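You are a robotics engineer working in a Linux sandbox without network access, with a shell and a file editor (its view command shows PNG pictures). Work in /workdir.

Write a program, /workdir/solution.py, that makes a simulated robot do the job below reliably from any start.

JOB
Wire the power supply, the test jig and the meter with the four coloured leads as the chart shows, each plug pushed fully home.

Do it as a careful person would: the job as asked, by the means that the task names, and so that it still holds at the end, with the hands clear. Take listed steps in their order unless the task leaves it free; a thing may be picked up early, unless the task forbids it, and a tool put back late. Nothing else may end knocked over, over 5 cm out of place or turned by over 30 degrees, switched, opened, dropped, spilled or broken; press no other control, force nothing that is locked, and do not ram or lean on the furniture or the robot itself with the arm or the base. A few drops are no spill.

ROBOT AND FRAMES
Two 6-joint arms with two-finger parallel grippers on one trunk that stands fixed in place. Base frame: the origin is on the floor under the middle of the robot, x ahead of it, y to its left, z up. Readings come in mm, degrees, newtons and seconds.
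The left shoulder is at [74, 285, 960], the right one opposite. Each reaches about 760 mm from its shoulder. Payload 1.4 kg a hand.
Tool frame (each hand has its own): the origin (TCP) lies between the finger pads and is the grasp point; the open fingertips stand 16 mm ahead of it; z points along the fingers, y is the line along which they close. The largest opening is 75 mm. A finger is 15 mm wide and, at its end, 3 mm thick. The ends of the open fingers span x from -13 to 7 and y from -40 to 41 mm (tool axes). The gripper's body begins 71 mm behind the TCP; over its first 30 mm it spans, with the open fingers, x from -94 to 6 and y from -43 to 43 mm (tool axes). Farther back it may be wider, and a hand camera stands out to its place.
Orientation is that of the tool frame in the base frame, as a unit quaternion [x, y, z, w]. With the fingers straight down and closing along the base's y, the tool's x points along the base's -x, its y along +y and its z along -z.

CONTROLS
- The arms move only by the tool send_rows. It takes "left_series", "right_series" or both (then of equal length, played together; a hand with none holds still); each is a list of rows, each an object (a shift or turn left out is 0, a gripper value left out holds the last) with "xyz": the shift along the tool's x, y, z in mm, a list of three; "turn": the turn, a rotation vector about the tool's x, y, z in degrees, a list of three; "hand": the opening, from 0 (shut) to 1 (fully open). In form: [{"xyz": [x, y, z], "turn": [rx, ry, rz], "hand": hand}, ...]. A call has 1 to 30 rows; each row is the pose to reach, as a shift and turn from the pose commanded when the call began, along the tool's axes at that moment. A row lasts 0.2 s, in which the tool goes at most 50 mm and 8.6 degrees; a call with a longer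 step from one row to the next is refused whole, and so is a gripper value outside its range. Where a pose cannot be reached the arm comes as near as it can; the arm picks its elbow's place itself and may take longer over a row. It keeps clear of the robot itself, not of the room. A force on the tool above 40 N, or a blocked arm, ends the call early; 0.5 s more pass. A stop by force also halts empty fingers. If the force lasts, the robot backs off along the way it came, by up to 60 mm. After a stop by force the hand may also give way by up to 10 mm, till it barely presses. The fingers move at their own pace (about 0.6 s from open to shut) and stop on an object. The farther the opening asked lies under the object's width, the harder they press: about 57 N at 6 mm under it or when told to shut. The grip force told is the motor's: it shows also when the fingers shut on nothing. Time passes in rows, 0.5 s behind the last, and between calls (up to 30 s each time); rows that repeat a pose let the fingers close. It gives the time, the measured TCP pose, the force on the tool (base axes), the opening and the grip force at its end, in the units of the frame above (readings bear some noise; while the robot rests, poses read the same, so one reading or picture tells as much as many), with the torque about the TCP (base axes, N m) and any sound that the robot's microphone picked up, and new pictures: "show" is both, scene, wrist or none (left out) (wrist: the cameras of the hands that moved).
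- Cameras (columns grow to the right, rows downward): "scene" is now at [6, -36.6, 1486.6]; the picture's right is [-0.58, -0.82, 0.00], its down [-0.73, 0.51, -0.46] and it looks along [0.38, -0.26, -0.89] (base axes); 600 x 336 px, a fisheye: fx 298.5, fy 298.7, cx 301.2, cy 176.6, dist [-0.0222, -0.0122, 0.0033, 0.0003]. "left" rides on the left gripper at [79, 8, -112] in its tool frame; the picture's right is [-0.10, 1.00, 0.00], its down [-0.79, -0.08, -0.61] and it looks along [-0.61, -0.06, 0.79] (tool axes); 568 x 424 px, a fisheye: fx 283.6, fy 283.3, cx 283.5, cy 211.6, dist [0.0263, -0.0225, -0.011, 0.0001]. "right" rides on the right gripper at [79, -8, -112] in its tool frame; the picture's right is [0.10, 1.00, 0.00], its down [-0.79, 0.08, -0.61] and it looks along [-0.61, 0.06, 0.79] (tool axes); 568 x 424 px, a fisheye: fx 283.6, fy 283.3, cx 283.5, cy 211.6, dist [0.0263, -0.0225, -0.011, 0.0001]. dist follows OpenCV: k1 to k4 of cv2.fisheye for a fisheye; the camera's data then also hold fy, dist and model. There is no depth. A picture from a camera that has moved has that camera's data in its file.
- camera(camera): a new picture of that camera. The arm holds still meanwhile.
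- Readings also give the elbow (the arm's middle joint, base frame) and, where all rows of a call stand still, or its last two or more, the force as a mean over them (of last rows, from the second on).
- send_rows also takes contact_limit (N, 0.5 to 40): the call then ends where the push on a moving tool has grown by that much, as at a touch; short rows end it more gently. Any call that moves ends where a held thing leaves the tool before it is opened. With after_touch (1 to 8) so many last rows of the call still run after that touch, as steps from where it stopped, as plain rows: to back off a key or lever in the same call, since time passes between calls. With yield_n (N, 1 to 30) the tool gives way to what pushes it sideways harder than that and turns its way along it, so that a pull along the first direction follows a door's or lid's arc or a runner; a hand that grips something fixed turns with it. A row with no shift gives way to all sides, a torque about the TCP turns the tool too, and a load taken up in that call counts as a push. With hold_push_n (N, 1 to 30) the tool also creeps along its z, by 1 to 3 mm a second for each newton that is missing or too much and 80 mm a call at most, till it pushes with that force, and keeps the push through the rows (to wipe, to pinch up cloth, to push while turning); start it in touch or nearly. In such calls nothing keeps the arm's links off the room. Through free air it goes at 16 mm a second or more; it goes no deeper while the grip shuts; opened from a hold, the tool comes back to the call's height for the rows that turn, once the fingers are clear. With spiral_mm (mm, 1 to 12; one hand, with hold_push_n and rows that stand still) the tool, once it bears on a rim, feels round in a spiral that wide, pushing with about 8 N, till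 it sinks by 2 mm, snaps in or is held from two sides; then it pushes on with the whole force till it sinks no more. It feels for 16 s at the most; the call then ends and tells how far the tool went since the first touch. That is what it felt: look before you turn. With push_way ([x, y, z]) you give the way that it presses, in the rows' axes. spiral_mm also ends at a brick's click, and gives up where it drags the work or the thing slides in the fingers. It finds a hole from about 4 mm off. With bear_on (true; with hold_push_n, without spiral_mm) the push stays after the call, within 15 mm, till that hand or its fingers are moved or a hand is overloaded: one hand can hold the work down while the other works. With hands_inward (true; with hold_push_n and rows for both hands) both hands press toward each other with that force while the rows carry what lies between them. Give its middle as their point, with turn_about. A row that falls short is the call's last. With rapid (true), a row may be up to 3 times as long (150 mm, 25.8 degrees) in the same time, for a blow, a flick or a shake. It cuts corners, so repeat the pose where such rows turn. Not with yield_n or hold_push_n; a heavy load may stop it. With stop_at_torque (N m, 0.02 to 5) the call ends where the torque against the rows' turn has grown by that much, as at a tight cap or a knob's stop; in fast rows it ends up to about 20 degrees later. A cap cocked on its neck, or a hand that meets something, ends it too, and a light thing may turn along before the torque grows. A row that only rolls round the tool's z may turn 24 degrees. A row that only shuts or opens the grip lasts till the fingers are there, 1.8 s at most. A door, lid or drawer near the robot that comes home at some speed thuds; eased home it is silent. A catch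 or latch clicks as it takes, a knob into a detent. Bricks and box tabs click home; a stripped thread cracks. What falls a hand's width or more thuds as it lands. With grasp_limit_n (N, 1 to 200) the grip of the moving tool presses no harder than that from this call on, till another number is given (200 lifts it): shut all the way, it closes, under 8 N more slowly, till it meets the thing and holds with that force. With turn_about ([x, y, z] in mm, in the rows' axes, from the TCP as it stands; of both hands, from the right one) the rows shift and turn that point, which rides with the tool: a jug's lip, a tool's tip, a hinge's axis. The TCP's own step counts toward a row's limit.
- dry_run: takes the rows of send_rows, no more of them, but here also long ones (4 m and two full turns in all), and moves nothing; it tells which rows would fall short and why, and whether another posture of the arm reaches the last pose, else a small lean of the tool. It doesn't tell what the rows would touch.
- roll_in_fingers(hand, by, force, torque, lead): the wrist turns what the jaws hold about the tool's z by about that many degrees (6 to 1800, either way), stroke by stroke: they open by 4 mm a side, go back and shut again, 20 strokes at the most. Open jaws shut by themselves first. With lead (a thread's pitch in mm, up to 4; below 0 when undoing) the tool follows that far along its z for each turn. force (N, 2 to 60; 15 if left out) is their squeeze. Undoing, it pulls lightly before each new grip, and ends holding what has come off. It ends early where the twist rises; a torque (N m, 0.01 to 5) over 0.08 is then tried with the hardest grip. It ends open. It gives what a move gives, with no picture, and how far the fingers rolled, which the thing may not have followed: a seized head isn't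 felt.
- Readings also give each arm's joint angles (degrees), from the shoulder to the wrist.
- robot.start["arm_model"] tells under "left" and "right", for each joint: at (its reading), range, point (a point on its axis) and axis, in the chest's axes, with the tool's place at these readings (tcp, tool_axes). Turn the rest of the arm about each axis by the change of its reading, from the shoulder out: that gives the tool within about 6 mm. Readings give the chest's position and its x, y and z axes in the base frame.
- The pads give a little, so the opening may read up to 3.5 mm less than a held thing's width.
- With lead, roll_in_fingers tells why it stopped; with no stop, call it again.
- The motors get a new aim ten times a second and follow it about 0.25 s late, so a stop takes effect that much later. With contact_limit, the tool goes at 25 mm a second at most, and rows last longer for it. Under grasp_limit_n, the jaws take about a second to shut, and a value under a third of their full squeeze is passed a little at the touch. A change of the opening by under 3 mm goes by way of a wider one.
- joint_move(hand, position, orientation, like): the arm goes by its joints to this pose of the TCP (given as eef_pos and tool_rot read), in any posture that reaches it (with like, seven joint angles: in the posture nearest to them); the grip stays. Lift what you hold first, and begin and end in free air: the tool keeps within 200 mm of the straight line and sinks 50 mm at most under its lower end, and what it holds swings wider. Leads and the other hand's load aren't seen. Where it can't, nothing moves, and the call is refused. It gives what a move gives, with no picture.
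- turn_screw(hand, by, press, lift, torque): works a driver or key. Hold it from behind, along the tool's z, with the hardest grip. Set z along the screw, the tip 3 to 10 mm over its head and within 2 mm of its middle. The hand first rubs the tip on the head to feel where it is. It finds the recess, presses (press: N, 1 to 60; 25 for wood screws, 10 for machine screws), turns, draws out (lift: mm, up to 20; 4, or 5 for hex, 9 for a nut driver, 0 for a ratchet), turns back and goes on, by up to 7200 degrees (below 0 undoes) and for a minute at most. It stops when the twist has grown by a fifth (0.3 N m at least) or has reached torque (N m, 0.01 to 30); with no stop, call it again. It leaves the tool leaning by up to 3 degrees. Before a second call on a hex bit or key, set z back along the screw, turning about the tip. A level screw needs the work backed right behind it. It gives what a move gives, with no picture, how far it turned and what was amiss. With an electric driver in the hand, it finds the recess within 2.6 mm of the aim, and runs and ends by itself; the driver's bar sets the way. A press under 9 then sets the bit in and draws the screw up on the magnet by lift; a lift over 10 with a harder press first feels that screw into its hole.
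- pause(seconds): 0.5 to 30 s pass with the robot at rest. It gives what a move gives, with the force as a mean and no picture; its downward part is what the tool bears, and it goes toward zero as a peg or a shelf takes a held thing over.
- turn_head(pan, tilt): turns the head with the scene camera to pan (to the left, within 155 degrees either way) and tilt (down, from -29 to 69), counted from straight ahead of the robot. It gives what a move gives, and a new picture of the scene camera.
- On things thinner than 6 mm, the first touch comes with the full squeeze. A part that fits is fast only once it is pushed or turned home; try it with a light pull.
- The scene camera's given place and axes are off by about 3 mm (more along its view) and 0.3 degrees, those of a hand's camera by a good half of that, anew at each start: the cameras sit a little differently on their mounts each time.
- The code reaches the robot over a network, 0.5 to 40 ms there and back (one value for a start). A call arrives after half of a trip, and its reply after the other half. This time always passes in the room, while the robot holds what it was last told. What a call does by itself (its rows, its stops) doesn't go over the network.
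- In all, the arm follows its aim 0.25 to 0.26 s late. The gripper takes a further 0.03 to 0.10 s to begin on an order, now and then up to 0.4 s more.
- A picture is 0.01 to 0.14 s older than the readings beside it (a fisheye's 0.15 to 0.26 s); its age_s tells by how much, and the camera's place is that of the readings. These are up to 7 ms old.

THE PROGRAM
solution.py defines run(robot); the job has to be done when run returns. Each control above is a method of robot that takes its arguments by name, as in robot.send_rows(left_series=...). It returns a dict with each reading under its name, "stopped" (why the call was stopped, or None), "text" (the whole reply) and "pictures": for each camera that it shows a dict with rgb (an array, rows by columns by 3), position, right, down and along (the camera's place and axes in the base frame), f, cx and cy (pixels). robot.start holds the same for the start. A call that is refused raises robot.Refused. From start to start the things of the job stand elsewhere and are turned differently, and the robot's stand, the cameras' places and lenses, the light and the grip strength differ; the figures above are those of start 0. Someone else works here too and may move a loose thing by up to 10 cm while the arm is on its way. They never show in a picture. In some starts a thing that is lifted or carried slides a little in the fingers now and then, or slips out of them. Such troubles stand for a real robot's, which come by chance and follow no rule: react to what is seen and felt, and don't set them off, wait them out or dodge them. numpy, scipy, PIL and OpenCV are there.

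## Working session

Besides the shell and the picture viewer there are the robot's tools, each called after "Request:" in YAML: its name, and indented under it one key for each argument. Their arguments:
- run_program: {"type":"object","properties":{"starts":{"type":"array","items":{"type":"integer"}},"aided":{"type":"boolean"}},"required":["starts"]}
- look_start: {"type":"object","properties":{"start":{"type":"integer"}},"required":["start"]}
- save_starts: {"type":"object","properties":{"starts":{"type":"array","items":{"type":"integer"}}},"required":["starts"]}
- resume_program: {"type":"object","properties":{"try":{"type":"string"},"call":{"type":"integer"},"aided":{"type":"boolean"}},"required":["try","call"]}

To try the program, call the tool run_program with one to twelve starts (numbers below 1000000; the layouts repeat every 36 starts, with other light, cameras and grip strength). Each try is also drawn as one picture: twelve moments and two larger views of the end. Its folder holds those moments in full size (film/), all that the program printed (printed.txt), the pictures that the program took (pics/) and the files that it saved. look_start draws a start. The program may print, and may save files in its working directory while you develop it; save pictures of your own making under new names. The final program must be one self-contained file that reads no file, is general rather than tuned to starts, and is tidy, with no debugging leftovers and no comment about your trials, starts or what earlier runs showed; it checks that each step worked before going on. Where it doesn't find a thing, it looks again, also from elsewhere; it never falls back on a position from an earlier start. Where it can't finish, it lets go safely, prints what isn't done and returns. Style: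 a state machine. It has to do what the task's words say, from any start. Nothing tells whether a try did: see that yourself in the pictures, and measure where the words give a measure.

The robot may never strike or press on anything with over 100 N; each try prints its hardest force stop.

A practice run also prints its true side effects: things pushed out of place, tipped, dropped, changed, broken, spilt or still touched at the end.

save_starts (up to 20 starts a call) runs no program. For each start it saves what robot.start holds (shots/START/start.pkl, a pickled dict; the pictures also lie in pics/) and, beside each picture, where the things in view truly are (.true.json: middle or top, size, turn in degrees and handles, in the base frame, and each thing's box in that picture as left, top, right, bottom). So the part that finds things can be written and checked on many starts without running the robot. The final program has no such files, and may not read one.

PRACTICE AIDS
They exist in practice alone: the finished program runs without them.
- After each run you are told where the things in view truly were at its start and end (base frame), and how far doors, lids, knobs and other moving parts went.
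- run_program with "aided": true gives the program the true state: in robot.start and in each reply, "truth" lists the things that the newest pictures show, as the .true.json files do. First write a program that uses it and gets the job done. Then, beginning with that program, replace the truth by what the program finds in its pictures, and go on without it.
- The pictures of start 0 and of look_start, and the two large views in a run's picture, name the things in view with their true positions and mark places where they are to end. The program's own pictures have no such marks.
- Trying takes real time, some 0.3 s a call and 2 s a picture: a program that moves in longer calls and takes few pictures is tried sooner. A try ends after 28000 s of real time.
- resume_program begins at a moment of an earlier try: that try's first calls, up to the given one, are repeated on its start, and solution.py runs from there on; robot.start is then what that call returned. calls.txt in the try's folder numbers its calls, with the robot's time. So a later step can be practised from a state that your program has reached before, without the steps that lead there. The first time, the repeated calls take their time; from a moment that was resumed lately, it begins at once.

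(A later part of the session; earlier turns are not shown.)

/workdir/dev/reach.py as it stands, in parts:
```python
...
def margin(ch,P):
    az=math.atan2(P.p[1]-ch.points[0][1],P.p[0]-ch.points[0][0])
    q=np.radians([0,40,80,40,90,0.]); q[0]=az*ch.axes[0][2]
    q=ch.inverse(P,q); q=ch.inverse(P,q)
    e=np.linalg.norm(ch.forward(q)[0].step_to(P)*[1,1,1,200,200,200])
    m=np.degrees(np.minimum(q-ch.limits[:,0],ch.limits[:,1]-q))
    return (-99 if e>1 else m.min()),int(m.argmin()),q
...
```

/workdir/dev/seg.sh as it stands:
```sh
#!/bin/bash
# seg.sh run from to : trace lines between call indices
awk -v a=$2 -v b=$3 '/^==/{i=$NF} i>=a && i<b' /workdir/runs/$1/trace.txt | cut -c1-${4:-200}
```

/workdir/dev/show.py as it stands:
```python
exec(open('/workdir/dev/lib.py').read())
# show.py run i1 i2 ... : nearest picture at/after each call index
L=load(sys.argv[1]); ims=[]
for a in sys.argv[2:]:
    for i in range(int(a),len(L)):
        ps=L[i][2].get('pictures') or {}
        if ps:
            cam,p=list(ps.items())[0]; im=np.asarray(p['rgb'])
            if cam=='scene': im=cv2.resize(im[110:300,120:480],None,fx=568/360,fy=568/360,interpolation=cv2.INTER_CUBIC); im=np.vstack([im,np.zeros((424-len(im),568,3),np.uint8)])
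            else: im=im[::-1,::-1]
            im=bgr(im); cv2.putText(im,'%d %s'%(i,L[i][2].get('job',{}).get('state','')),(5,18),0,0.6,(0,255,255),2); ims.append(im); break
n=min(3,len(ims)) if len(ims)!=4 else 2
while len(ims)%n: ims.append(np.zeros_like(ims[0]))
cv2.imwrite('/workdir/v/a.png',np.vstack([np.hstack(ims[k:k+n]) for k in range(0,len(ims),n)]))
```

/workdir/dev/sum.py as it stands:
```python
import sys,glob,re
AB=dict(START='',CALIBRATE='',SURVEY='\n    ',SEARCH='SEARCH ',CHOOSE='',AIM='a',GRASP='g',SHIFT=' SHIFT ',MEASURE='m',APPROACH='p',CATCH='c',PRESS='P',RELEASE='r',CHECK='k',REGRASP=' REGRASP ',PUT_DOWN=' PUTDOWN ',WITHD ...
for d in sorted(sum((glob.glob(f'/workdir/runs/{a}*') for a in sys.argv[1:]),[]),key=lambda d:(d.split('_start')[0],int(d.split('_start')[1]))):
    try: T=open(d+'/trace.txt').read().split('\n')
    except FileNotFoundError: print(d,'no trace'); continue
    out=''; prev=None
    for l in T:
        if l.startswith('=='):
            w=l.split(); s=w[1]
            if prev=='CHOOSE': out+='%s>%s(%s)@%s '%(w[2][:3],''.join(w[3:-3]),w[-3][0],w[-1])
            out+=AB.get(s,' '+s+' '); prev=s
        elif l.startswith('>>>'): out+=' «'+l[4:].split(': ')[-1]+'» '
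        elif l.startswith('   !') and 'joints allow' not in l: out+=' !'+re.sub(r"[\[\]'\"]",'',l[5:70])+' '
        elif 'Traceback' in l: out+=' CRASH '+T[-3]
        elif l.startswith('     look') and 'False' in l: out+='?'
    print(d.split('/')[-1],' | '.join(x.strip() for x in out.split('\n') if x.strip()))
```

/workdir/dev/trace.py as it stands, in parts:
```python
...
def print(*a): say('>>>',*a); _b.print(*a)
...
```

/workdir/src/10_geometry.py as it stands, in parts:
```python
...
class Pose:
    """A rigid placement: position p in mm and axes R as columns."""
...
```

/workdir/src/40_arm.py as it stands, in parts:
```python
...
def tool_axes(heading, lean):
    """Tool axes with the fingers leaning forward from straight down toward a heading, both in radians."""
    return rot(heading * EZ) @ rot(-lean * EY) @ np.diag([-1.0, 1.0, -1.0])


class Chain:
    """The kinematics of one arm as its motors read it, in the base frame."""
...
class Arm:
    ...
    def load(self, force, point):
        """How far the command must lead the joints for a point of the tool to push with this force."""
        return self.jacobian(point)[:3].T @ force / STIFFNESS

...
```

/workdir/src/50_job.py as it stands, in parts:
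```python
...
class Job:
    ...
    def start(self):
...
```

```bash
cd /workdir && cat > dev/e20.py <<'E'
exec(open('/workdir/dev/reach.py').read())
st=pickle.load(open('shots/0/start.pkl','rb')); C={s:Chain(st,s) for s in('left','right')}
print(np.degrees(C['left'].limits), np.degrees(C['right'].limits))
for z in (150,120):
 for lean in (-10,0,10):
    print('z',z,'lean',lean,' y=',list(range(-150,551,50)))
    for x in (260,300,340,380,420,460,500,535):
        row=[margin(C['left'],Pose((x,y,740+z),tool_axes(0,math.radians(lean)))) for y in range(-150,551,50)]
        print(x,' '.join('%3d:%d/%2d'%(m,j,np.degrees(q[2])) if m>-99 else '   -    ' for m,j,q in row))
E
python3 dev/e20.py; python3 dev/sum.py 021
```

```text
lean 45 heading -40  y= [-200, -150, -100, -50, 0, 50, 100, 150, 200, 250, 300, 350, 400, 450, 500, 550, 600]
260  65:4  66:2  52:2  40:2  28:2  18:2   9:2   1:2  -3:2  -3:2   2:2  11:2  23:2  18:5  10:5   5:5   1:5
300  64:1  69:4  56:2  44:2  33:2  24:2  15:2   9:2   5:2   5:2   9:2  17:2  27:2  28:5  19:5  13:5   8:5
340  61:1  69:1  61:2  50:2  39:2  30:2  23:2  17:2  14:2  14:2  18:2  24:2  33:2  36:5  27:5  20:5  15:5
380  58:1  66:1  68:2  56:2  46:2  38:2  31:2  26:2  24:2  24:2  27:2  32:2  40:2  43:5  34:5  27:5  21:5
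420  53:1  62:1  68:1  64:2  54:2  46:2  40:2  36:2  33:2  33:2  36:2  41:2  47:4  44:4  40:5  33:5  27:5
460  47:1  57:1  64:1  69:1  63:2  56:2  50:2  46:2  43:2  44:2  46:2  50:2  48:4  45:4  44:4  38:5  32:5
500  31:2  51:1  59:1  65:1  69:1  66:2  60:2  56:2  54:2  54:2  56:4  52:4  49:4  46:4  45:4  42:5  35:3
lean 45 heading -20  y= [-200, -150, -100, -50, 0, 50, 100, 150, 200, 250, 300, 350, 400, 450, 500, 550, 600]
260  52:4  52:4  53:4  47:2  34:2  23:2  12:2   3:2  -4:2  -8:2  -6:2   0:2  10:2  21:2  33:2  32:5  27:5
300  54:4  55:4  56:4  50:2  38:2  27:2  18:2   9:2   3:2   0:2   1:2   6:2  15:2  25:2  36:2  41:5  36:5
340  56:4  58:4  59:4  55:2  43:2  33:2  24:2  17:2  12:2   9:2  10:2  14:2  21:2  30:2  41:2  45:4  43:5
380  53:1  60:4  62:4  61:2  50:2  40:2  32:2  25:2  21:2  19:2  19:2  23:2  29:2  37:2  47:2  46:4  45:4
420  48:1  59:1  65:4  67:4  57:2  48:2  40:2  34:2  30:2  28:2  29:2  32:2  37:2  45:2  50:4  48:4  46:4
460  39:2  54:1  62:1  68:1  65:2  56:2  49:2  43:2  40:2  38:2  39:2  41:2  46:2  53:2  52:4  49:4  47:4
500   -    47:1  57:1  64:1  69:1  66:2  59:2  53:2  50:2  49:2  49:2  52:2  56:2  57:4  53:4  51:4  49:4
lean 45 heading 0  y= [-200, -150, -100, -50, 0, 50, 100, 150, 200, 250, 300, 350, 400, 450, 500, 550, 600]
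260  44:4  44:4  45:4  45:4  45:2  33:2  21:2  10:2   0:2  -7:2  -9:2  -7:2   0:2  10:2  21:2  33:2  45:2
300  45:4  45:4  46:4  47:4  48:2  36:2  25:2  15:2   7:2   1:2   0:2   1:2   6:2  15:2  25:2  36:2  48:2
340  46:4  47:4  48:4  49:4  51:4  41:2  30:2  21:2  14:2   9:2   8:2   9:2  14:2  21:2  30:2  41:2  51:4
380  37:2  49:4  50:4  51:4  54:4  46:2  37:2  29:2  22:2  18:2  17:2  18:2  22:2  29:2  37:2  46:2  54:4
420   -    50:4  52:4  54:4  56:4  54:2  44:2  37:2  31:2  28:2  27:2  28:2  31:2  37:2  44:2  54:2  56:4
460   -    46:1  54:4  56:4  58:4  61:4  53:2  46:2  41:2  37:2  36:2  37:2  41:2  46:2  53:2  61:4  58:4
500   -    23:2  51:1  58:4  60:4  63:4  62:2  56:2  51:2  48:2  47:2  48:2  51:2  56:2  62:2  63:4  60:4
lean 45 heading 20  y= [-200, -150, -100, -50, 0, 50, 100, 150, 200, 250, 300, 350, 400, 450, 500, 550, 600]
260   -    19:5  21:5  24:5  27:5  32:5  34:2  21:2  10:2   0:2  -6:2  -8:2  -4:2   3:2  12:2  23:2  34:2
300   -    25:5  28:5  31:5  36:5  41:5  36:2  25:2  15:2   7:2   1:2   0:2   3:2   9:2  18:2  27:2  38:2
340   -    28:3  34:5  38:5  43:5  45:4  41:2  30:2  21:2  14:2  10:2   9:2  12:2  17:2  24:2  33:2  43:2
380   -    26:3  40:5  44:4  45:4  46:4  47:2  37:2  29:2  23:2  19:2  19:2  21:2  25:2  32:2  40:2  50:2
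420   -     -    44:4  45:4  46:4  48:4  50:4  45:2  37:2  32:2  29:2  28:2  30:2  34:2  40:2  48:2  57:2
460   -     -    42:3  46:4  47:4  49:4  52:4  53:2  46:2  41:2  39:2  38:2  40:2  43:2  49:2  56:2  65:2
500   -     -    15:2  47:4  49:4  51:4  53:4  57:4  56:2  52:2  49:2  49:2  50:2  53:2  59:2  66:2  69:1
lean 45 heading 40  y= [-200, -150, -100, -50, 0, 50, 100, 150, 200, 250, 300, 350, 400, 450, 500, 550, 600]
260   -     -    -3:5  -1:5   1:5   5:5  10:5  18:5  23:2  11:2   2:2  -3:2  -3:2   1:2   9:2  18:2  28:2
300   -     -     1:5   4:5   8:5  13:5  19:5  28:5  27:2  17:2   9:2   5:2   5:2   9:2  15:2  24:2  33:2
340   -     -     7:5  10:5  15:5  20:5  27:5  36:5  33:2  24:2  18:2  14:2  14:2  17:2  23:2  30:2  39:2
380   -     -     2:3  16:5  21:5  27:5  34:5  43:5  40:2  32:2  27:2  24:2  24:2  26:2  31:2  38:2  46:2
420   -     -     -    22:5  27:5  33:5  40:5  44:4  47:4  41:2  36:2  33:2  33:2  36:2  40:2  46:2  54:2
460   -     -     -    20:3  32:5  38:5  44:4  45:4  48:4  50:2  46:2  44:2  43:2  46:2  50:2  56:2  63:2
500   -     -     -     -    35:3  42:5  45:4  46:4  49:4  52:4  56:4  54:2  54:2  56:2  60:2  66:2  69:1
-250 -99 [ 55.  87.  11.  51. 125.  45.]
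-200 -99 [ 53.  85.  16.  48. 124.  43.]
-150 -99 [ 50.  82.  21.  44. 123.  40.]
-100 48 [ 47.  67.  50.  28. 121.  37.]
-50 59 [ 43.  57.  71.  16. 119.  33.]
0 62 [ 38.  50.  85.   7. 116.  29.]
50 65 [ 33.  44.  96.  -1. 113.  25.]
100 69 [ 28.  40. 105.  -7. 109.  20.]
150 63 [ 22.  37. 112. -11. 105.  16.]
200 58 [ 15.  34. 117. -15. 100.  11.]
250 55 [  8.  33. 120. -17.  95.   5.]
300 54 [ -0.  32. 121. -18.  90.   0.]
350 55 [ -8.  33. 120. -17.  85.  -5.]
400 58 [-15.  34. 117. -15.  80. -11.]
450 63 [-22.  37. 112. -12.  75. -16.]
500 69 [-28.  40. 105.  -7.  71. -20.]
[[-148.  173.]
 [ -88.  118.]
 [   2.  175.]
 [ -88.   88.]
 [   2.  178.]
 [-118.  118.]] [[-148.  173.]
 [ -88.  118.]
 [   2.  175.]
 [ -88.   88.]
 [   2.  178.]
 [-118.  118.]]
z 150 lean -10  y= [-150, -100, -50, 0, 50, 100, 150, 200, 250, 300, 350, 400, 450, 500, 550]
260    -       3:3/44  12:3/67  18:3/83  22:3/94  24:3/103  25:3/111  25:3/116  25:3/119  25:3/120  25:3/119  25:3/116  25:3/111  24:3/103  22:3/94
300    -        -       6:3/54  13:3/71  17:3/84  20:3/93  22:3/101  23:3/106  23:3/109  23:3/110  23:3/109  23:3/106  22:3/101  20:3/93  17:3/84
340    -        -      -5:3/29   6:3/57  12:3/71  16:3/82  18:3/89  19:3/94  20:3/98  20:3/99  20:3/98  19:3/94  18:3/89  16:3/82  12:3/71
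380    -        -        -      -4:3/32   5:3/55  10:3/67  13:3/76  15:3/81  16:3/85  16:3/86  16:3/85  15:3/81  13:3/76  10:3/67   5:3/55
420    -        -        -        -     -11:3/19   1:3/47   5:3/58   8:3/65  10:3/69  10:3/70  10:3/69   8:3/65   5:3/58   1:3/47 -11:3/20
460    -        -        -        -        -        -      -9:3/27  -2:3/41   0:3/47   1:3/49   0:3/47  -2:3/41  -9:3/27    -        -    
500    -        -        -        -        -        -        -        -        -        -        -        -        -        -        -    
535    -        -        -        -        -        -        -        -        -        -        -        -        -        -        -    
z 150 lean 0  y= [-150, -100, -50, 0, 50, 100, 150, 200, 250, 300, 350, 400, 450, 500, 550]
260    -      13:3/57  21:3/76  26:3/90  29:3/102  31:3/111  33:3/118  33:3/123  33:3/126  33:3/127  33:3/126  33:3/123  33:3/118  31:3/111  29:3/102
300    -       6:3/42  17:3/66  23:3/81  27:3/93  29:3/102  31:3/109  32:3/114  33:3/117  33:3/118  33:3/117  32:3/114  31:3/109  29:3/102  27:3/93
340    -        -      10:3/52  18:3/70  23:3/83  27:3/92  29:3/99  30:3/104  31:3/107  31:3/108  31:3/107  30:3/104  29:3/99  27:3/92  23:3/83
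380    -        -      -1:3/24  12:3/55  18:3/70  22:3/80  25:3/88  27:3/93  28:3/96  28:3/97  28:3/96  27:3/93  25:3/88  22:3/80  18:3/70
420    -        -        -       0:3/28  11:3/53  17:3/66  20:3/74  22:3/80  23:3/83  24:3/84  23:3/83  22:3/80  20:3/74  17:3/66  11:3/53
460    -        -        -        -        -       7:3/45  13:3/57  16:3/64  17:3/68  18:3/69  17:3/68  16:3/64  13:3/57   7:3/45    -    
500    -        -        -        -        -        -      -4:3/20   4:3/39   8:3/45   8:3/47   8:3/45   5:3/39  -4:3/20    -        -    
535    -        -        -        -        -        -        -        -        -        -        -        -        -        -        -    
z 150 lean 10  y= [-150, -100, -50, 0, 50, 100, 150, 200, 250, 300, 350, 400, 450, 500, 550]
260   8:3/38  21:3/66  28:3/84  33:3/97  37:3/109  39:3/118  40:3/125  41:3/131  40:2/134  39:2/135  40:2/134  41:3/131  40:3/125  39:3/118  37:3/109
300    -      17:3/56  26:3/76  32:3/90  36:3/101  38:3/110  40:3/118  41:3/123  42:3/126  42:3/127  42:3/126  41:3/123  40:3/118  38:3/111  36:3/101
340    -      11:3/42  22:3/66  29:3/81  34:3/93  37:3/102  39:3/109  41:3/114  42:3/117  42:3/118  42:3/117  41:3/114  39:3/109  37:3/102  34:3/93
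380    -        -      17:3/52  25:3/70  31:3/83  34:3/92  37:3/99  39:3/104  40:3/107  40:3/108  40:3/107  39:3/104  37:3/99  34:3/92  31:3/83
420    -        -       5:3/25  19:3/55  26:3/70  31:3/80  34:3/88  36:3/93  37:3/96  37:3/97  37:3/96  36:3/93  34:3/88  31:3/81  26:3/70
460    -        -        -       7:3/28  19:3/53  25:3/66  29:3/75  31:3/80  33:3/84  33:3/85  33:3/84  31:3/80  29:3/75  25:3/66  19:3/53
500    -        -        -        -       2:3/16  16:3/45  22:3/57  25:3/64  27:3/68  27:3/69  27:3/68  25:3/64  22:3/57  16:3/45    -    
535    -        -        -        -        -        -      10:3/31  16:3/44  19:3/49  20:3/51  19:3/49  16:3/44  10:3/31    -        -    
z 120 lean -10  y= [-150, -100, -50, 0, 50, 100, 150, 200, 250, 300, 350, 400, 450, 500, 550]
260    -       9:3/51  18:3/72  24:3/86  28:3/98  30:3/107  31:3/114  32:3/119  32:3/123  32:3/124  32:3/123  32:3/119  31:3/114  30:3/107  28:3/98
300    -      -1:3/28  12:3/59  19:3/76  23:3/88  26:3/97  28:3/104  29:3/109  30:3/113  30:3/114  30:3/113  29:3/109  28:3/104  26:3/97  23:3/88
340    -        -       3:3/40  13:3/62  18:3/76  22:3/86  24:3/93  26:3/98  26:3/101  27:3/102  26:3/101  26:3/98  24:3/93  22:3/86  18:3/76
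380    -        -        -       3:3/41  11:3/60  16:3/72  19:3/80  21:3/85  22:3/89  22:3/90  22:3/89  21:3/85  19:3/80  16:3/72  11:3/60
420    -        -        -        -       0:3/35   7:3/53  11:3/63  14:3/70  15:3/73  16:3/75  15:3/73  14:3/70  11:3/63   7:3/53   0:3/35
460    -        -        -        -        -        -       0:3/38   4:3/48   6:3/53   7:3/55   6:3/53   4:3/48   0:3/38    -        -    
500    -        -        -        -        -        -        -        -        -        -        -        -        -        -        -    
535    -        -        -        -        -        -        -        -        -        -        -        -        -        -        -    
z 120 lean 0  y= [-150, -100, -50, 0, 50, 100, 150, 200, 250, 300, 350, 400, 450, 500, 550]
260   3:3/29  19:3/62  27:3/80  32:3/94  36:3/106  38:3/115  40:3/122  40:3/127  41:3/131  41:3/132  41:3/131  40:3/127  40:3/122  38:3/115  36:3/106
300    -      13:3/49  23:3/71  29:3/85  33:3/97  36:3/106  38:3/113  39:3/118  40:3/122  40:3/123  40:3/122  39:3/118  38:3/113  36:3/106  33:3/97
340    -       1:3/24  17:3/58  24:3/75  29:3/87  33:3/96  35:3/103  37:3/108  37:3/111  38:3/112  37:3/111  37:3/108  35:3/103  33:3/96  29:3/87
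380    -        -       8:3/38  18:3/61  24:3/75  28:3/85  31:3/92  33:3/97  34:3/100  34:3/101  34:3/100  33:3/97  31:3/92  28:3/85  24:3/75
420    -        -        -       8:3/39  17:3/59  23:3/71  26:3/79  28:3/84  29:3/88  30:3/89  29:3/88  28:3/84  26:3/79  23:3/71  17:3/59
460    -        -        -        -       5:3/32  14:3/52  19:3/62  22:3/69  23:3/72  24:3/74  23:3/72  22:3/69  19:3/62  14:3/52   5:3/32
500    -        -        -        -        -        -       7:3/36  12:3/47  14:3/52  15:3/54  14:3/52  12:3/47   7:3/36    -        -    
535    -        -        -        -        -        -        -        -        -        -        -        -        -        -        -    
z 120 lean 10  y= [-150, -100, -50, 0, 50, 100, 150, 200, 250, 300, 350, 400, 450, 500, 550]
260  16:3/47  27:3/71  34:3/88  39:3/102  43:3/113  46:3/122  44:2/130  39:2/135  35:2/139  34:2/140  35:2/139  39:2/135  44:2/130  46:3/122  43:3/113
300   8:3/29  24:3/62  32:3/80  38:3/94  42:3/105  45:3/115  47:3/122  47:2/127  43:2/131  42:2/132  43:2/131  47:2/127  47:3/122  45:3/115  42:3/106
340    -      19:3/49  29:3/71  35:3/85  40:3/97  43:3/106  46:3/113  48:3/118  49:3/122  49:3/123  49:3/122  48:3/118  46:3/113  43:3/106  40:3/97
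380    -       7:3/24  23:3/58  31:3/75  37:3/87  41:3/96  43:3/103  45:3/109  47:3/112  47:3/113  47:3/112  45:3/109  43:3/103  41:3/96  37:3/87
420    -        -      15:3/38  26:3/61  32:3/75  37:3/85  40:3/92  42:3/97  43:3/101  44:3/102  43:3/101  42:3/97  40:3/92  37:3/85  32:3/75
460    -        -        -      16:3/40  26:3/59  31:3/71  35:3/79  38:3/85  39:3/88  39:3/89  39:3/88  38:3/85  35:3/79  31:3/71  26:3/59
500    -        -        -        -      14:3/34  23:3/52  28:3/63  31:3/69  33:3/73  34:3/74  33:3/73  31:3/69  28:3/63  23:3/52  14:3/34
535    -        -        -        -        -       5:3/14  19:3/41  23:3/51  26:3/56  26:3/57  26:3/56  23:3/51  19:3/42   5:3/15    -    
021_start0 bla>IN-(l)@21 a «not reached» | bla>0V(l)@22 a SHIFT a «not where it was seen» | red>24V(l)@44 a «not reached» | red>IN+(r)@45 agmppcPrk
021_start3 bla>0V(l)@21 a «not reached» | bla>IN-(l)@22 a «not reached» | red>24V(l)@23 agmppppcPW «would not go home»  PUTDOWN | red>24V(l)@73 a «not reached» | red>IN+(l)@74 a «not reached» | blu>COM(r)@75 a «not reached» | blu>C(r)@76 a «not reached» | yel>A(r)@77 a SHIFT agmppcPrk
021_start6 bla>IN-(l)@21 agmppcPrk
```

```bash
cd /workdir && dev/seg.sh 021_start3 20 80
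```

```text
== CHOOSE None None None i 21
== AIM black 0 V left i 21
>>> black plug for 0 V: not reached
== SURVEY black 0 V left i 21
   find black 0.74[-51 102 -8] 0.71[-37 254 0] 0.28[-297 312 15] 0.24[-298 152 82] 0.22[-306 91 -98]
   find red 0.58[-107 173 15] 0.57[-74 26 15] 0.21[-166 154 -158] 0.16[-165 -1 0] 0.15[-253 14 158]
   find blue 0.61[-58 -166 15] 0.55[-93 -21 15] 0.21[-196 -201 -30] 0.17[-159 -38 -165] 0.17[-154 -195 -158]
   find yellow 0.51[-144 -201 15] 0.50[-102 -345 15] 0.16[-300 -264 90]
   loose {'black': ['[-51 102 -8]', '[-37 254 0]'], 'red': ['[-107 173 15]', '[-74 26 15]'], 'blue': ['[-58 -166 15]', '[-93 -21 15]'], 'yellow': ['[-144 -201 15]', '[-102 -345 15]']}
== CHOOSE black 0 V left i 22
== AIM black IN - left i 22
>>> black plug for IN -: not reached
== SURVEY black IN - left i 22
   find black 0.74[-51 102 -8] 0.73[-37 254 0] 0.28[-297 312 15] 0.27[-301 400 60] 0.23[-298 149 82]
   find red 0.58[-107 173 15] 0.57[-75 24 15] 0.21[-168 154 -158] 0.16[-153 3 7] 0.16[-266 123 -143]
   find blue 0.60[-61 -166 15] 0.56[-93 -21 15] 0.20[-196 -201 -30] 0.18[-159 -38 -165] 0.17[-154 -195 -158]
   find yellow 0.51[-144 -201 15] 0.50[-102 -345 15] 0.17[-300 -262 90]
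   loose {'black': ['[-51 102 -8]', '[-37 254 0]'], 'red': ['[-107 173 15]', '[-75 24 15]'], 'blue': ['[-61 -166 15]', '[-93 -21 15]'], 'yellow': ['[-144 -201 15]', '[-102 -345 15]']}
== CHOOSE black IN - left i 23
== AIM red 24 V left i 23
     look 25 True [5.6 -0.1 2.8 0.2 -0.4 -0.0] 
   find red 0.67[-75 23 7] 0.64[-106 173 15] 0.24[-215 147 -165] 0.23[-170 153 0] 0.17[-137 20 -173]
   fit_plug red [-107.0 172.2 6.5] hd 13 d [-0.7 -0.5 0.3] [2.9 3.3 -2.5] share 0.98 loc True
   clutter 0 roll -42
== GRASP red 24 V left i 28
     look 29 True [1.1 0.8 -0.5 -0.1 0.1 0.0] 
   fit_plug red [-105.7 172.4 6.1] hd 12 d [1.3 -0.1 -0.1] [0.3 -0.8 -0.1] share 1.00 loc True
   lower True 3 [-0.5 -0.1 0.8]
   held [-0.8 0.0 -0.9] open 11.7
== MEASURE red 24 V left i 35
     look 36 True [0.1 1.2 0.9 0.1 -0.1 0.1] tip [-100.3 -6.1 4.1]
   fit_held red tip [-0.0 -1.0 0.3] pitch -1.2 [0.17 0.17 0.12 0.16] [0.0 0.0 -0.8 -0.7] loc True
     look 38 True [0.1 -4.2 0.5 0.1 -0.3 -0.2] tip [-36.3 -1.7 -1.7]
== APPROACH red 24 V left i 39
     look 41 True [0.2 0.1 0.8 -0.0 -0.2 0.0] tip [-2.5 -1.5 3.3]
   tip [-2.6 -1.1 2.9] seen [-2.5 -1.5 3.3] open 11.7
== APPROACH red 24 V left i 42
     look 44 True [0.5 0.3 0.3 -0.0 -0.2 0.1] tip [-3.1 1.3 2.5]
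   tip [-3.4 1.3 2.1] seen [-3.1 1.3 2.5] open 11.7
== APPROACH red 24 V left i 45
     look 47 True [0.2 -0.1 1.0 -0.1 -0.2 -0.0] tip [-5.4 -0.8 0.5]
   tip [-5.5 -0.2 -0.1] seen [-5.4 -0.8 0.5] open 11.7
== APPROACH red 24 V left i 48
     look 50 True [-0.4 -0.1 -0.3 -0.1 -0.0 0.0] tip [-4.8 -0.5 0.7]
   tip [-4.5 -0.5 0.8] seen [-4.8 -0.5 0.7] open 11.7
== CATCH red 24 V left i 51
   tip [5.8 -0.4 0.5] seen [-4.8 -0.5 0.7] open 11.7
== PRESS red 24 V left i 52
     F 3 True [7.6 0.1 1.3] 
     F 6 True [11.8 0.6 2.7] 
     F 8 True [13.6 0.8 3.1] 
     F 10 True [14.9 0.7 3.3] 
     F 12 True [17.8 0.5 3.9] 
     F 14 True [18.2 1.0 4.0] 
     F 16 True [18.7 1.3 4.6] 
     F 18 True [19.0 1.4 5.0] 
     F 20 True [19.1 1.4 5.1] 
     F 22 True [19.9 0.9 5.8] 
     F 0.0 True [16.8 0.9 2.4] 
   tip [16.8 0.9 2.4] seen [-4.8 -0.5 0.7] open 11.7
== WITHDRAW red 24 V left i 63
     F -3 True [14.7 0.2 1.9] 
     F -6 True [13.7 0.4 1.7] 
     F -9 True [-29.6 6.5 -24.0] 
>>> red plug for 24 V: would not go home
== PUT_DOWN red 24 V left i 67
== SURVEY red 24 V left i 70
   find black 0.74[-72 111 -8] 0.71[-37 255 0] 0.27[-297 312 15] 0.27[-301 399 60] 0.24[-298 151 82]
   find red 0.63[-79 219 0] 0.57[-72 24 -8] 0.17[-242 189 82] 0.16[-244 186 -135] 0.13[-167 213 -173]
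   find blue 0.61[-58 -166 15] 0.57[-94 -21 15] 0.20[-196 -201 -30] 0.18[-159 -38 -165] 0.17[-154 -195 -158]
   find yellow 0.52[-144 -201 15] 0.50[-102 -345 15] 0.17[-300 -263 90]
   loose {'black': ['[-72 111 -8]', '[-37 255 0]'], 'red': ['[-79 219 0]', '[-72 24 -8]'], 'blue': ['[-58 -166 15]', '[-94 -21 15]'], 'yellow': ['[-144 -201 15]', '[-102 -345 15]']}
== CHOOSE red 24 V left i 73
== AIM red 24 V left i 73
>>> red plug for 24 V: not reached
== SURVEY red 24 V left i 73
   find black 0.73[-71 111 -8] 0.72[-38 252 -8] 0.27[-301 400 60] 0.24[-298 151 82] 0.22[-298 117 82]
   find red 0.62[-80 219 0] 0.57[-72 24 -8] 0.17[-242 189 82] 0.16[-244 186 -135] 0.13[-164 214 -173]
   find blue 0.60[-61 -166 15] 0.56[-94 -21 15] 0.20[-196 -201 -30] 0.18[-159 -38 -165] 0.17[-154 -195 -158]
   find yellow 0.51[-145 -200 15] 0.50[-102 -345 15] 0.16[-306 -284 105]
   loose {'black': ['[-71 111 -8]', '[-38 252 -8]'], 'red': ['[-80 219 0]', '[-72 24 -8]'], 'blue': ['[-61 -166 15]', '[-94 -21 15]'], 'yellow': ['[-145 -200 15]', '[-102 -345 15]']}
== CHOOSE red 24 V left i 74
== AIM red IN + left i 74
>>> red plug for IN +: not reached
== SURVEY red IN + left i 74
   find black 0.73[-71 111 -8] 0.72[-38 254 0] 0.28[-297 312 15] 0.28[-301 400 60] 0.23[-298 154 82]
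   find red 0.63[-78 219 0] 0.57[-75 24 -8] 0.17[-242 189 82] 0.14[-164 214 -173]
   find blue 0.60[-61 -166 15] 0.57[-94 -21 15] 0.20[-196 -202 -30] 0.18[-159 -38 -165] 0.17[-154 -195 -158]
   find yellow 0.51[-144 -201 15] 0.50[-102 -345 15] 0.17[-300 -264 90]
   loose {'black': ['[-71 111 -8]', '[-38 254 0]'], 'red': ['[-78 219 0]', '[-75 24 -8]'], 'blue': ['[-61 -166 15]', '[-94 -21 15]'], 'yellow': ['[-144 -201 15]', '[-102 -345 15]']}
== CHOOSE red IN + left i 75
== AIM blue COM right i 75
>>> blue plug for COM: not reached
== SURVEY blue COM right i 75
   find black 0.74[-71 111 -8] 0.73[-38 255 0] 0.28[-297 312 15] 0.23[-298 146 82] 0.22[-298 113 82]
   find red 0.61[-80 219 0] 0.57[-75 24 -8] 0.18[-235 204 -165] 0.17[-242 189 82] 0.13[-164 214 -173]
   find blue 0.60[-58 -166 15] 0.57[-94 -21 15] 0.20[-173 -201 -8] 0.20[-197 -201 -30] 0.18[-157 -38 -165]
   find yellow 0.52[-144 -201 15] 0.50[-102 -345 15] 0.16[-300 -264 90]
   loose {'black': ['[-71 111 -8]', '[-38 255 0]'], 'red': ['[-80 219 0]', '[-75 24 -8]'], 'blue': ['[-58 -166 15]', '[-94 -21 15]'], 'yellow': ['[-144 -201 15]', '[-102 -345 15]']}
== CHOOSE blue COM right i 76
== AIM blue C right i 76
>>> blue plug for C: not reached
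== SURVEY blue C right i 76
   find black 0.73[-72 111 -8] 0.72[-38 255 0] 0.29[-297 312 15] 0.27[-301 400 60] 0.23[-298 147 82]
   find red 0.63[-79 219 0] 0.57[-72 24 -8] 0.16[-242 189 82] 0.16[-244 186 -135] 0.13[-164 214 -173]
   find blue 0.60[-58 -166 15] 0.56[-93 -21 15] 0.21[-196 -201 -30] 0.18[-154 -195 -158] 0.18[-157 -38 -165]
   find yellow 0.52[-144 -201 15] 0.50[-102 -345 15] 0.15[-301 -265 90]
   loose {'black': ['[-72 111 -8]', '[-38 255 0]'], 'red': ['[-79 219 0]', '[-72 24 -8]'], 'blue': ['[-58 -166 15]', '[-93 -21 15]'], 'yellow': ['[-144 -201 15]', '[-102 -345 15]']}
== CHOOSE blue C right i 77
== AIM yellow A right i 77
     look 79 True [3.1 -0.3 -1.7 -0.2 -0.2 0.2] 
   find yellow 0.70[-100 -344 15] 0.58[-142 -199 15] 0.21[-216 -214 -173] 0.21[-218 -223 7] 0.17[-166 -353 -173]
   fit_plug yellow [-141.5 -199.5 6.2] hd 16 d [0.8 -0.6 0.0] [0.7 -0.0 0.5] share 0.55 loc True
   clutter 216 roll -42
```

```bash
cd /workdir && grep -h -E "^     F|^== PRESS" runs/019_start1/trace.txt runs/020_start3/trace.txt runs/021_start0/trace.txt runs/021_start6/trace.txt | awk '/^==/{printf "\n%s %s %s%s %s: ",$2,$3,$4,$5,$6} /F/{printf "%s %s %s %s %s | ",$2,$4,$5,$6,$7}'; ls runs/021_start3 runs/021_start3/film; cat runs/021_start3/printed.txt | head -30
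```

```text
PRESS black 0V left: 3 [5.5 0.1 1.3]  | 6 [7.1 0.3 1.6]  | 8 [10.6 0.1 1.8]  | 10 [12.7 -0.0 2.7]  | 12 [14.0 -0.1 2.8]  | 14 [18.4 -0.0 3.6] snap | 0.0 [15.5 0.2 1.3]  | 
PRESS black IN- left: 3 [4.4 0.9 0.9]  | 6 [6.1 0.7 1.4]  | 8 [10.1 0.6 1.8]  | 10 [12.2 0.8 2.2]  | 12 [13.8 0.6 2.5]  | 14 [14.5 0.7 2.9]  | 16 [18.8 0.9 3.3] snap | 0.0 [16.2 2.2 1.1]  | 
PRESS red 24V left: 3 [5.1 -0.3 0.8]  | 6 [6.7 -0.3 1.9]  | 8 [10.4 0.4 2.0]  | 10 [13.2 0.2 2.3]  | 12 [14.8 0.1 2.5]  | 14 [15.8 -0.1 3.5]  | 16 [19.1 -0.3 3.4] snap | 0.0 [15.9 -0.1 1.7]  | 
PRESS red IN+ left: 3 [7.4 0.4 1.2]  | 6 [10.6 0.4 1.0]  | 8 [14.1 0.8 1.7]  | 10 [16.1 0.7 1.8]  | 12 [17.5 0.8 1.8]  | 14 [19.2 1.0 2.4]  | 16 [22.8 0.9 2.8] snap | 0.0 [20.1 2.1 1.2]  | 
PRESS blue COMright i: 3 [7.1 0.8 0.8]  | 6 [9.5 0.7 1.2]  | 8 [12.4 0.9 2.0]  | 10 [14.4 1.3 2.5]  | 12 [15.9 1.6 2.9]  | 14 [19.0 1.4 3.5] snap | 0.0 [16.6 1.5 0.7]  | 
PRESS blue Cright i: 3 [8.0 -0.5 1.3]  | 6 [11.6 -1.2 1.9]  | 8 [14.1 -1.6 2.0]  | 10 [15.7 -1.8 2.6]  | 12 [16.8 -1.9 3.0]  | 14 [20.8 -1.9 3.6] snap | 0.0 [18.5 -2.0 1.1]  | 
PRESS yellow Aright i: 3 [7.3 -0.9 0.7]  | 6 [11.6 -1.5 1.5]  | 8 [13.5 -2.1 1.7]  | 10 [14.8 -2.3 1.9]  | 12 [16.4 -2.6 2.5]  | 14 [20.7 -3.5 2.9] snap | 0.0 [18.3 -2.2 1.0]  | 
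PRESS yellow VOLTright i: 3 [6.8 -0.0 0.8]  | 6 [9.4 -0.5 1.4]  | 8 [12.9 -0.4 2.1]  | 10 [15.2 -0.8 2.5]  | 12 [16.5 -0.8 2.8]  | 14 [17.2 -0.9 3.1]  | 16 [20.8 -0.7 3.6] snap | 0.0 [17.9 -0.4 0.6]  | 
PRESS black 0V left: 3 [5.7 0.8 0.7]  | 6 [7.5 1.1 1.8]  | 8 [10.8 0.8 2.3]  | 10 [13.1 1.1 3.2]  | 12 [14.6 1.2 3.7]  | 14 [19.2 1.3 4.3] snap | 0.0 [16.3 1.4 1.1]  | 
PRESS black IN- left: 3 [5.3 1.5 0.6]  | 6 [7.6 2.1 1.4]  | 8 [11.3 2.4 2.0]  | 10 [13.0 2.4 2.3]  | 12 [14.7 2.7 2.9]  | 14 [19.3 3.2 3.4] snap | 0.0 [17.0 2.6 1.0]  | 
PRESS red 24V left: 3 [6.7 0.7 -0.0]  | 6 [8.8 1.0 0.8]  | 8 [12.0 1.2 1.3]  | 10 [14.4 1.7 1.9]  | 12 [15.9 1.7 2.7]  | 14 [19.9 2.1 3.3] snap | 0.0 [17.8 1.1 0.8]  | 
PRESS red IN+ left: 3 [6.5 1.0 1.0]  | 6 [10.6 2.0 1.4]  | 8 [12.8 2.1 1.8]  | 10 [14.1 2.4 2.2]  | 12 [18.3 2.6 2.5] snap | 0.0 [17.0 1.7 1.5]  | 
PRESS blue COMright i: 3 [6.1 -0.2 1.4]  | 6 [9.4 -0.2 1.4]  | 8 [13.3 -0.4 1.9]  | 10 [15.6 -0.5 2.2]  | 12 [16.9 -0.1 2.6]  | 14 [20.7 0.3 3.6] snap | 0.0 [17.9 0.5 0.7]  | 
PRESS blue Cright i: 3 [8.3 -0.6 0.8]  | 6 [11.3 -0.7 1.3]  | 8 [15.3 -0.8 1.6]  | 10 [16.9 -1.3 2.0]  | 12 [18.0 -1.4 2.3]  | 14 [18.8 -1.5 2.6]  | 16 [19.8 -2.1 3.0]  | 18 [23.6 -2.0 3.3] snap | 0.0 [20.8 -1.6 1.2]  | 
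PRESS yellow VOLTright i: 3 [6.8 -0.1 0.7]  | 6 [9.1 -0.7 1.4]  | 8 [12.6 -0.8 2.0]  | 10 [14.7 -0.7 2.3]  | 12 [15.9 -1.2 2.6]  | 14 [16.8 -1.1 3.2]  | 16 [19.9 -1.1 3.8] snap | 0.0 [16.9 -1.1 0.8]  | 
PRESS red IN+ right: 3 [5.5 -0.4 0.9]  | 6 [7.5 -0.8 1.3]  | 8 [11.6 -0.7 1.7]  | 10 [13.3 -0.7 1.8]  | 12 [14.6 -0.9 2.2]  | 14 [19.3 -1.1 2.5] snap | 0.0 [17.0 -1.3 2.0]  | 
PRESS black IN- left: 3 [4.2 0.3 0.3]  | 6 [7.2 0.9 1.7]  | 8 [11.7 1.8 2.0]  | 10 [13.1 2.4 2.6]  | 12 [14.9 2.6 2.7]  | 14 [19.3 2.9 3.1] snap | 0.0 [17.3 2.7 1.3]  | runs/021_start3:
calls.txt
film
film.png
log.pkl
pics
printed.txt
solution.py
trace.txt

runs/021_start3/film:
00_0s.png
01_16s.png
02_41s.png
03_58s.png
04_78s.png
05_97s.png
06_115s.png
07_139s.png
08_154s.png
09_173s.png
10_207s.png
11_234s.png
black plug for 0 V: not reached
black plug for IN -: not reached
red plug for 24 V: would not go home
red plug for 24 V: not reached
red plug for IN +: not reached
blue plug for COM: not reached
blue plug for C: not reached
Traceback (most recent call last):
  File "solution.py", line 1391, in run
    try: Job(robot).run()
         ~~~~~~~~~~~~~~^^
  File "solution.py", line 919, in run
    state = self.step(state)
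  File "solution.py", line 1346, in _step2
    nxt=_step(self,state)
  File "solution.py", line 924, in step
    return getattr(self, state.name.lower())()
           ~~~~~~~~~~~~~~~~~~~~~~~~~~~~~~~~~^^
  File "solution.py", line 1274, in check
    gap = self.seat_gap(view, self.colour, self.socket)
  File "solution.py", line 1384, in _sg2
    keep=say; got=[]; say=lambda *a:got.append(a[-3]); g=_sg(self,v,c,s); say=keep; say('   gap',c,s,g if g is None else round(g,1),got,v.located); return g
                                                         ~~~^^^^^^^^^^^^
  File "solution.py", line 1009, in seat_gap
    fits = [fit_plug([view], colour, Pose(socket_at(socket) + (HOME - out) * EX), spread((3, 1, 0.5), (10, 2, 2)))
            ~~~~~~~~^^^^^^^^^^^^^^^^^^^^^^^^^^^^^^^^^^^^^^^^^^^^^^^^^^^^^^^^^^^^^^^^^^^^^^^^^^^^^^^^^^^^^^^^^^^^^^
  File "solution.py", line 1363, in fit_plug
    Q,s=_fp(vs,c,P,*a,**k); d=P.inv()@Q
        ~~~^^^^^^^^^^^^^^^
  File "solution.py", line 382, in fit_plug
```

```bash
cd /workdir && python3 dev/show.py 021_start3 36 38 41 47 50 70; python3 - <<'E'
import pickle
L=pickle.load(open('/workdir/runs/021_start3/log.pkl','rb'))
for i in range(51,68):
    n,k,r=L[i]; print(i,n,r.get('t'),r.get('left_eef_pos'),r.get('left_ft_force'),r.get('left_opening'),r.get('left_gripper_force'),r.get('heard'),r.get('stopped'))
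E
```

```text
51 send_rows 107.7 [498.4, 224.0, 794.6] [-8.3, 1.0, 5.5] 11.7 58.9 None None
52 send_rows 109.3 [500.3, 225.0, 795.1] [-9.9, 0.6, 4.2] 11.7 59.3 None None
53 send_rows 110.8 [504.5, 226.8, 795.6] [-10.6, 1.0, 2.7] 11.7 59.0 None None
54 send_rows 112.3 [506.4, 227.8, 796.1] [-16.5, 0.9, 4.3] 11.7 58.6 None None
55 send_rows 113.8 [507.8, 228.1, 796.2] [-20.2, 1.6, 5.7] 11.7 58.8 None None
56 send_rows 115.3 [510.7, 228.3, 796.7] [-20.6, -0.1, 2.8] 11.7 58.9 None None
57 send_rows 116.9 [511.2, 228.7, 796.6] [-26.4, -0.3, 5.5] 11.7 59.1 None None
58 send_rows 118.4 [511.6, 229.1, 796.8] [-30.4, -0.3, 5.7] 11.7 59.0 None None
59 send_rows 119.9 [512.0, 229.2, 797.1] [-33.0, -0.7, 5.6] 11.7 59.0 None None
60 send_rows 121.4 [512.4, 229.5, 797.4] [-36.0, -1.1, 4.6] 11.7 58.8 None None
61 send_rows 123.0 [512.8, 229.7, 797.8] [-40.2, -1.5, 6.3] 11.7 59.2 None None
62 send_rows 125.7 [508.8, 226.4, 795.2] [-10.8, -2.6, 1.9] 11.7 59.1 None None
63 send_rows 127.4 [507.5, 226.5, 795.8] [10.8, -2.8, -5.7] 11.7 59.0 None None
64 send_rows 128.9 [506.3, 225.6, 795.4] [13.3, -2.5, -6.4] 11.7 58.7 None None
65 send_rows 130.5 [464.6, 216.8, 776.6] [1.6, -0.4, 0.0] 11.7 59.3 None None
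66 send_rows 133.4 [462.3, 227.3, 795.0] [4.8, -1.2, -4.3] 11.7 58.6 None None
67 send_rows 139.1 [430.9, 217.2, 761.3] [-3.7, 1.8, 5.0] 11.7 59.2 None None
```

View /workdir/v/a.png

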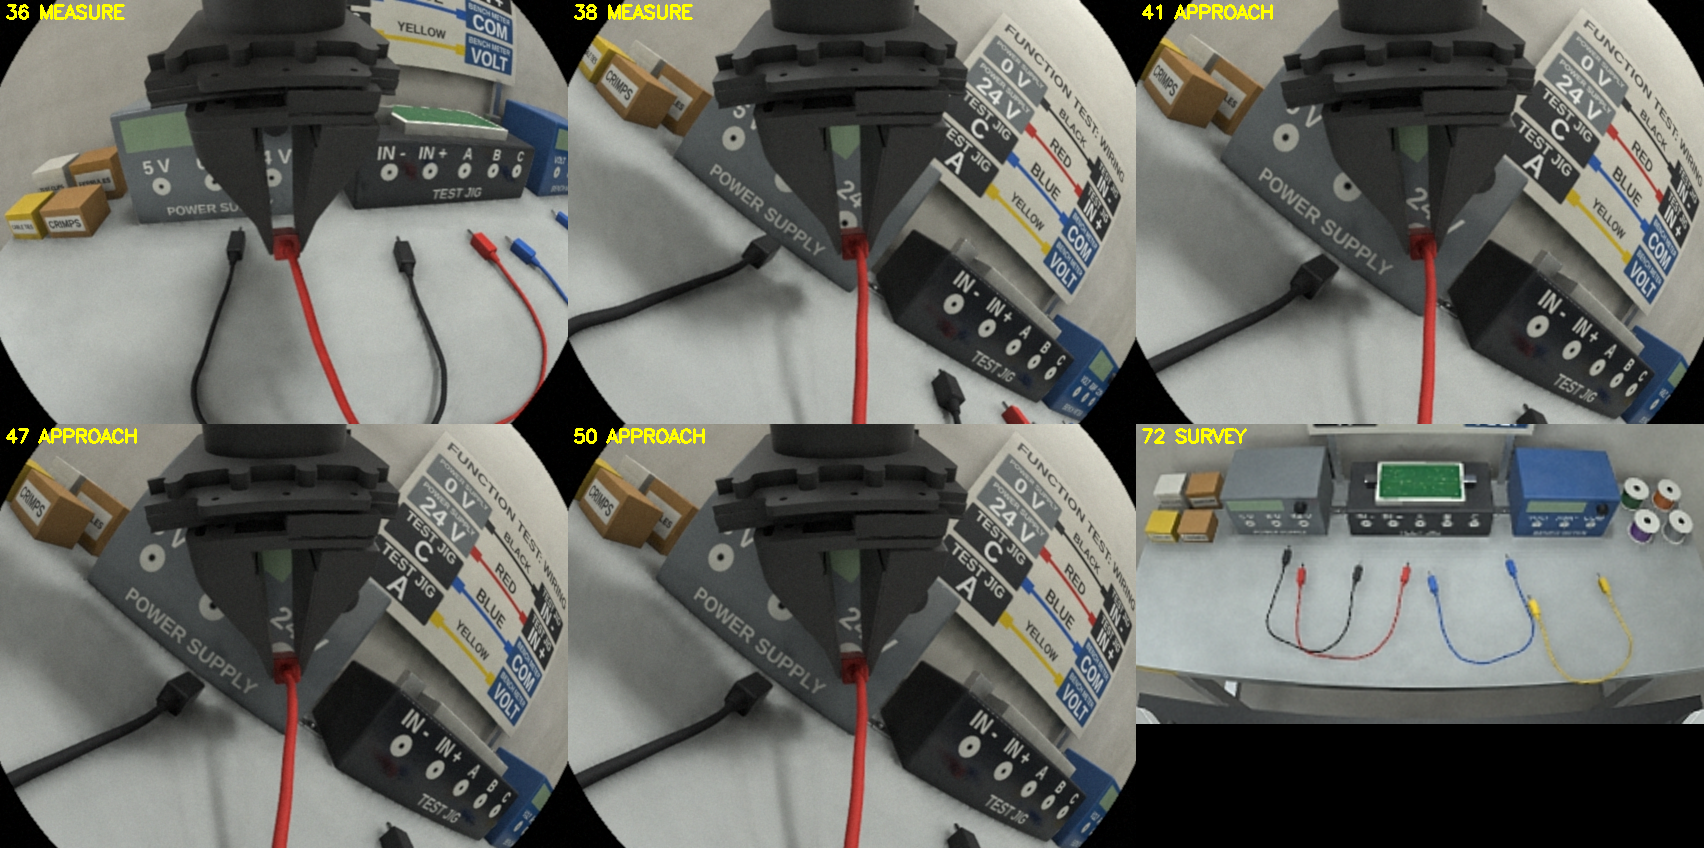

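```bash
cd /workdir && sed -n 52,66p runs/021_start3/calls.txt | cut -c1-150; cat > solution.py <<'E'
def run(robot):
    for cam in ("left","scene"):
        r=robot.camera(camera=cam)
        for t in r.get("truth") or []:
            if "plug" in t["name"] and "red" in t["name"]: print(cam,t)
    print(r["text"][:600])
E
```

```text
52 109.3 s send_rows
53 110.8 s send_rows
54 112.3 s send_rows
55 113.8 s send_rows
56 115.3 s send_rows
57 116.9 s send_rows
58 118.4 s send_rows
59 119.9 s send_rows
60 121.4 s send_rows
61 123.0 s send_rows
62 125.7 s send_rows
63 127.4 s send_rows
64 128.9 s send_rows
65 130.5 s send_rows
66 133.4 s send_rows
```

Request:
resume_program:
  try: "021_start3"
  call: 61
  aided: true

```text
start 3: the program ran to its end; ended at 123 s after 2 calls; force stops 0; side effects: ft red a is still touched; picture: runs/022_start3/film.png
truly, at the start (base frame, mm): black test lead middle [368.0, 188.0, 744.0]; black plug middle [486.0, 254.0, 746.0], turned -95.0 degrees; black plug middle [473.0, 105.0, 746.0], turned -95.0 degrees; red test lead middle [324.0, 72.0, 743.0]; red plug middle [417.0, 169.0, 746.0], turned -78.0 degrees; red plug middle [449.0, 23.0, 746.0], turned -78.0 degrees; blue test lead middle [340.0, -121.0, 743.0]; blue plug middle [431.0, -23.0, 746.0], turned -77.0 degrees; blue plug middle [466.0, -169.0, 746.0], turned -77.0 degrees; yellow test lead middle [296.0, -306.0, 743.0]; yellow plug middle [382.0, -202.0, 746.0], turned -74.0 degrees; yellow plug middle [424.0, -346.0, 746.0], turned -74.0 degrees
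truly, at the end (base frame, mm): black test lead middle [358.0, 203.0, 744.0]; black plug middle [486.0, 254.0, 746.0], turned -95.0 degrees; black plug middle [453.0, 113.0, 746.0], turned -100.0 degrees; red test lead middle [382.0, 134.0, 751.0]; red plug middle [521.0, 220.0, 786.0], turned -88.0 degrees; red plug middle [451.0, 25.0, 746.0], turned -99.0 degrees; blue test lead middle [340.0, -121.0, 743.0]; blue plug middle [431.0, -23.0, 746.0], turned -77.0 degrees; blue plug middle [466.0, -169.0, 746.0], turned -77.0 degrees; yellow test lead middle [296.0, -306.0, 743.0]; yellow plug middle [382.0, -202.0, 746.0], turned -74.0 degrees; yellow plug middle [424.0, -346.0, 746.0], turned -74.0 degrees; carton of crimps middle [545.0, 460.0, 760.0], turned -91.0 degrees; carton of ferrules middle [630.0, 460.0, 770.0], turned -87.0 degrees; carton of cable ties middle [545.0, 545.0, 760.0], turned -93.0 degrees; carton of test clips middle [630.0, 545.0, 770.0], turned -89.0 degrees
left {'name': 'red plug', 'centre': [521.0, 220.0, 786.0], 'size': [13.0, 13.0, 52.0], 'yaw': -88.0, 'tilt': 88, 'foot_top_z': [776.0, 796.0]}
left {'name': 'red plug', 'centre': [451.0, 25.0, 746.0], 'size': [13.0, 13.0, 52.0], 'yaw': -99.0, 'tilt': 90, 'foot_top_z': [740.0, 753.0]}
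scene {'name': 'red plug', 'centre': [521.0, 220.0, 786.0], 'size': [13.0, 13.0, 52.0], 'yaw': -88.0, 'tilt': 88, 'foot_top_z': [776.0, 796.0]}
scene {'name': 'red plug', 'centre': [451.0, 25.0, 746.0], 'size': [13.0, 13.0, 52.0], 'yaw': -99.0, 'tilt': 90, 'foot_top_z': [740.0, 753.0]}
taken
```

```bash
cd /workdir && ls runs/022_start3/film runs/022_start3/pics; python3 -c "
import cv2,glob
im=cv2.imread('runs/022_start3/film.png'); print(im.shape)"
```

```text
runs/022_start3/film:
00_0s.png
01_16s.png
02_31s.png
03_41s.png
04_51s.png
05_65s.png
06_78s.png
07_90s.png
08_103s.png
09_109s.png
10_121s.png
11_123s.png

runs/022_start3/pics:
081_left.json
081_left.png
082_scene.json
082_scene.png
(1000, 1280, 3)
```

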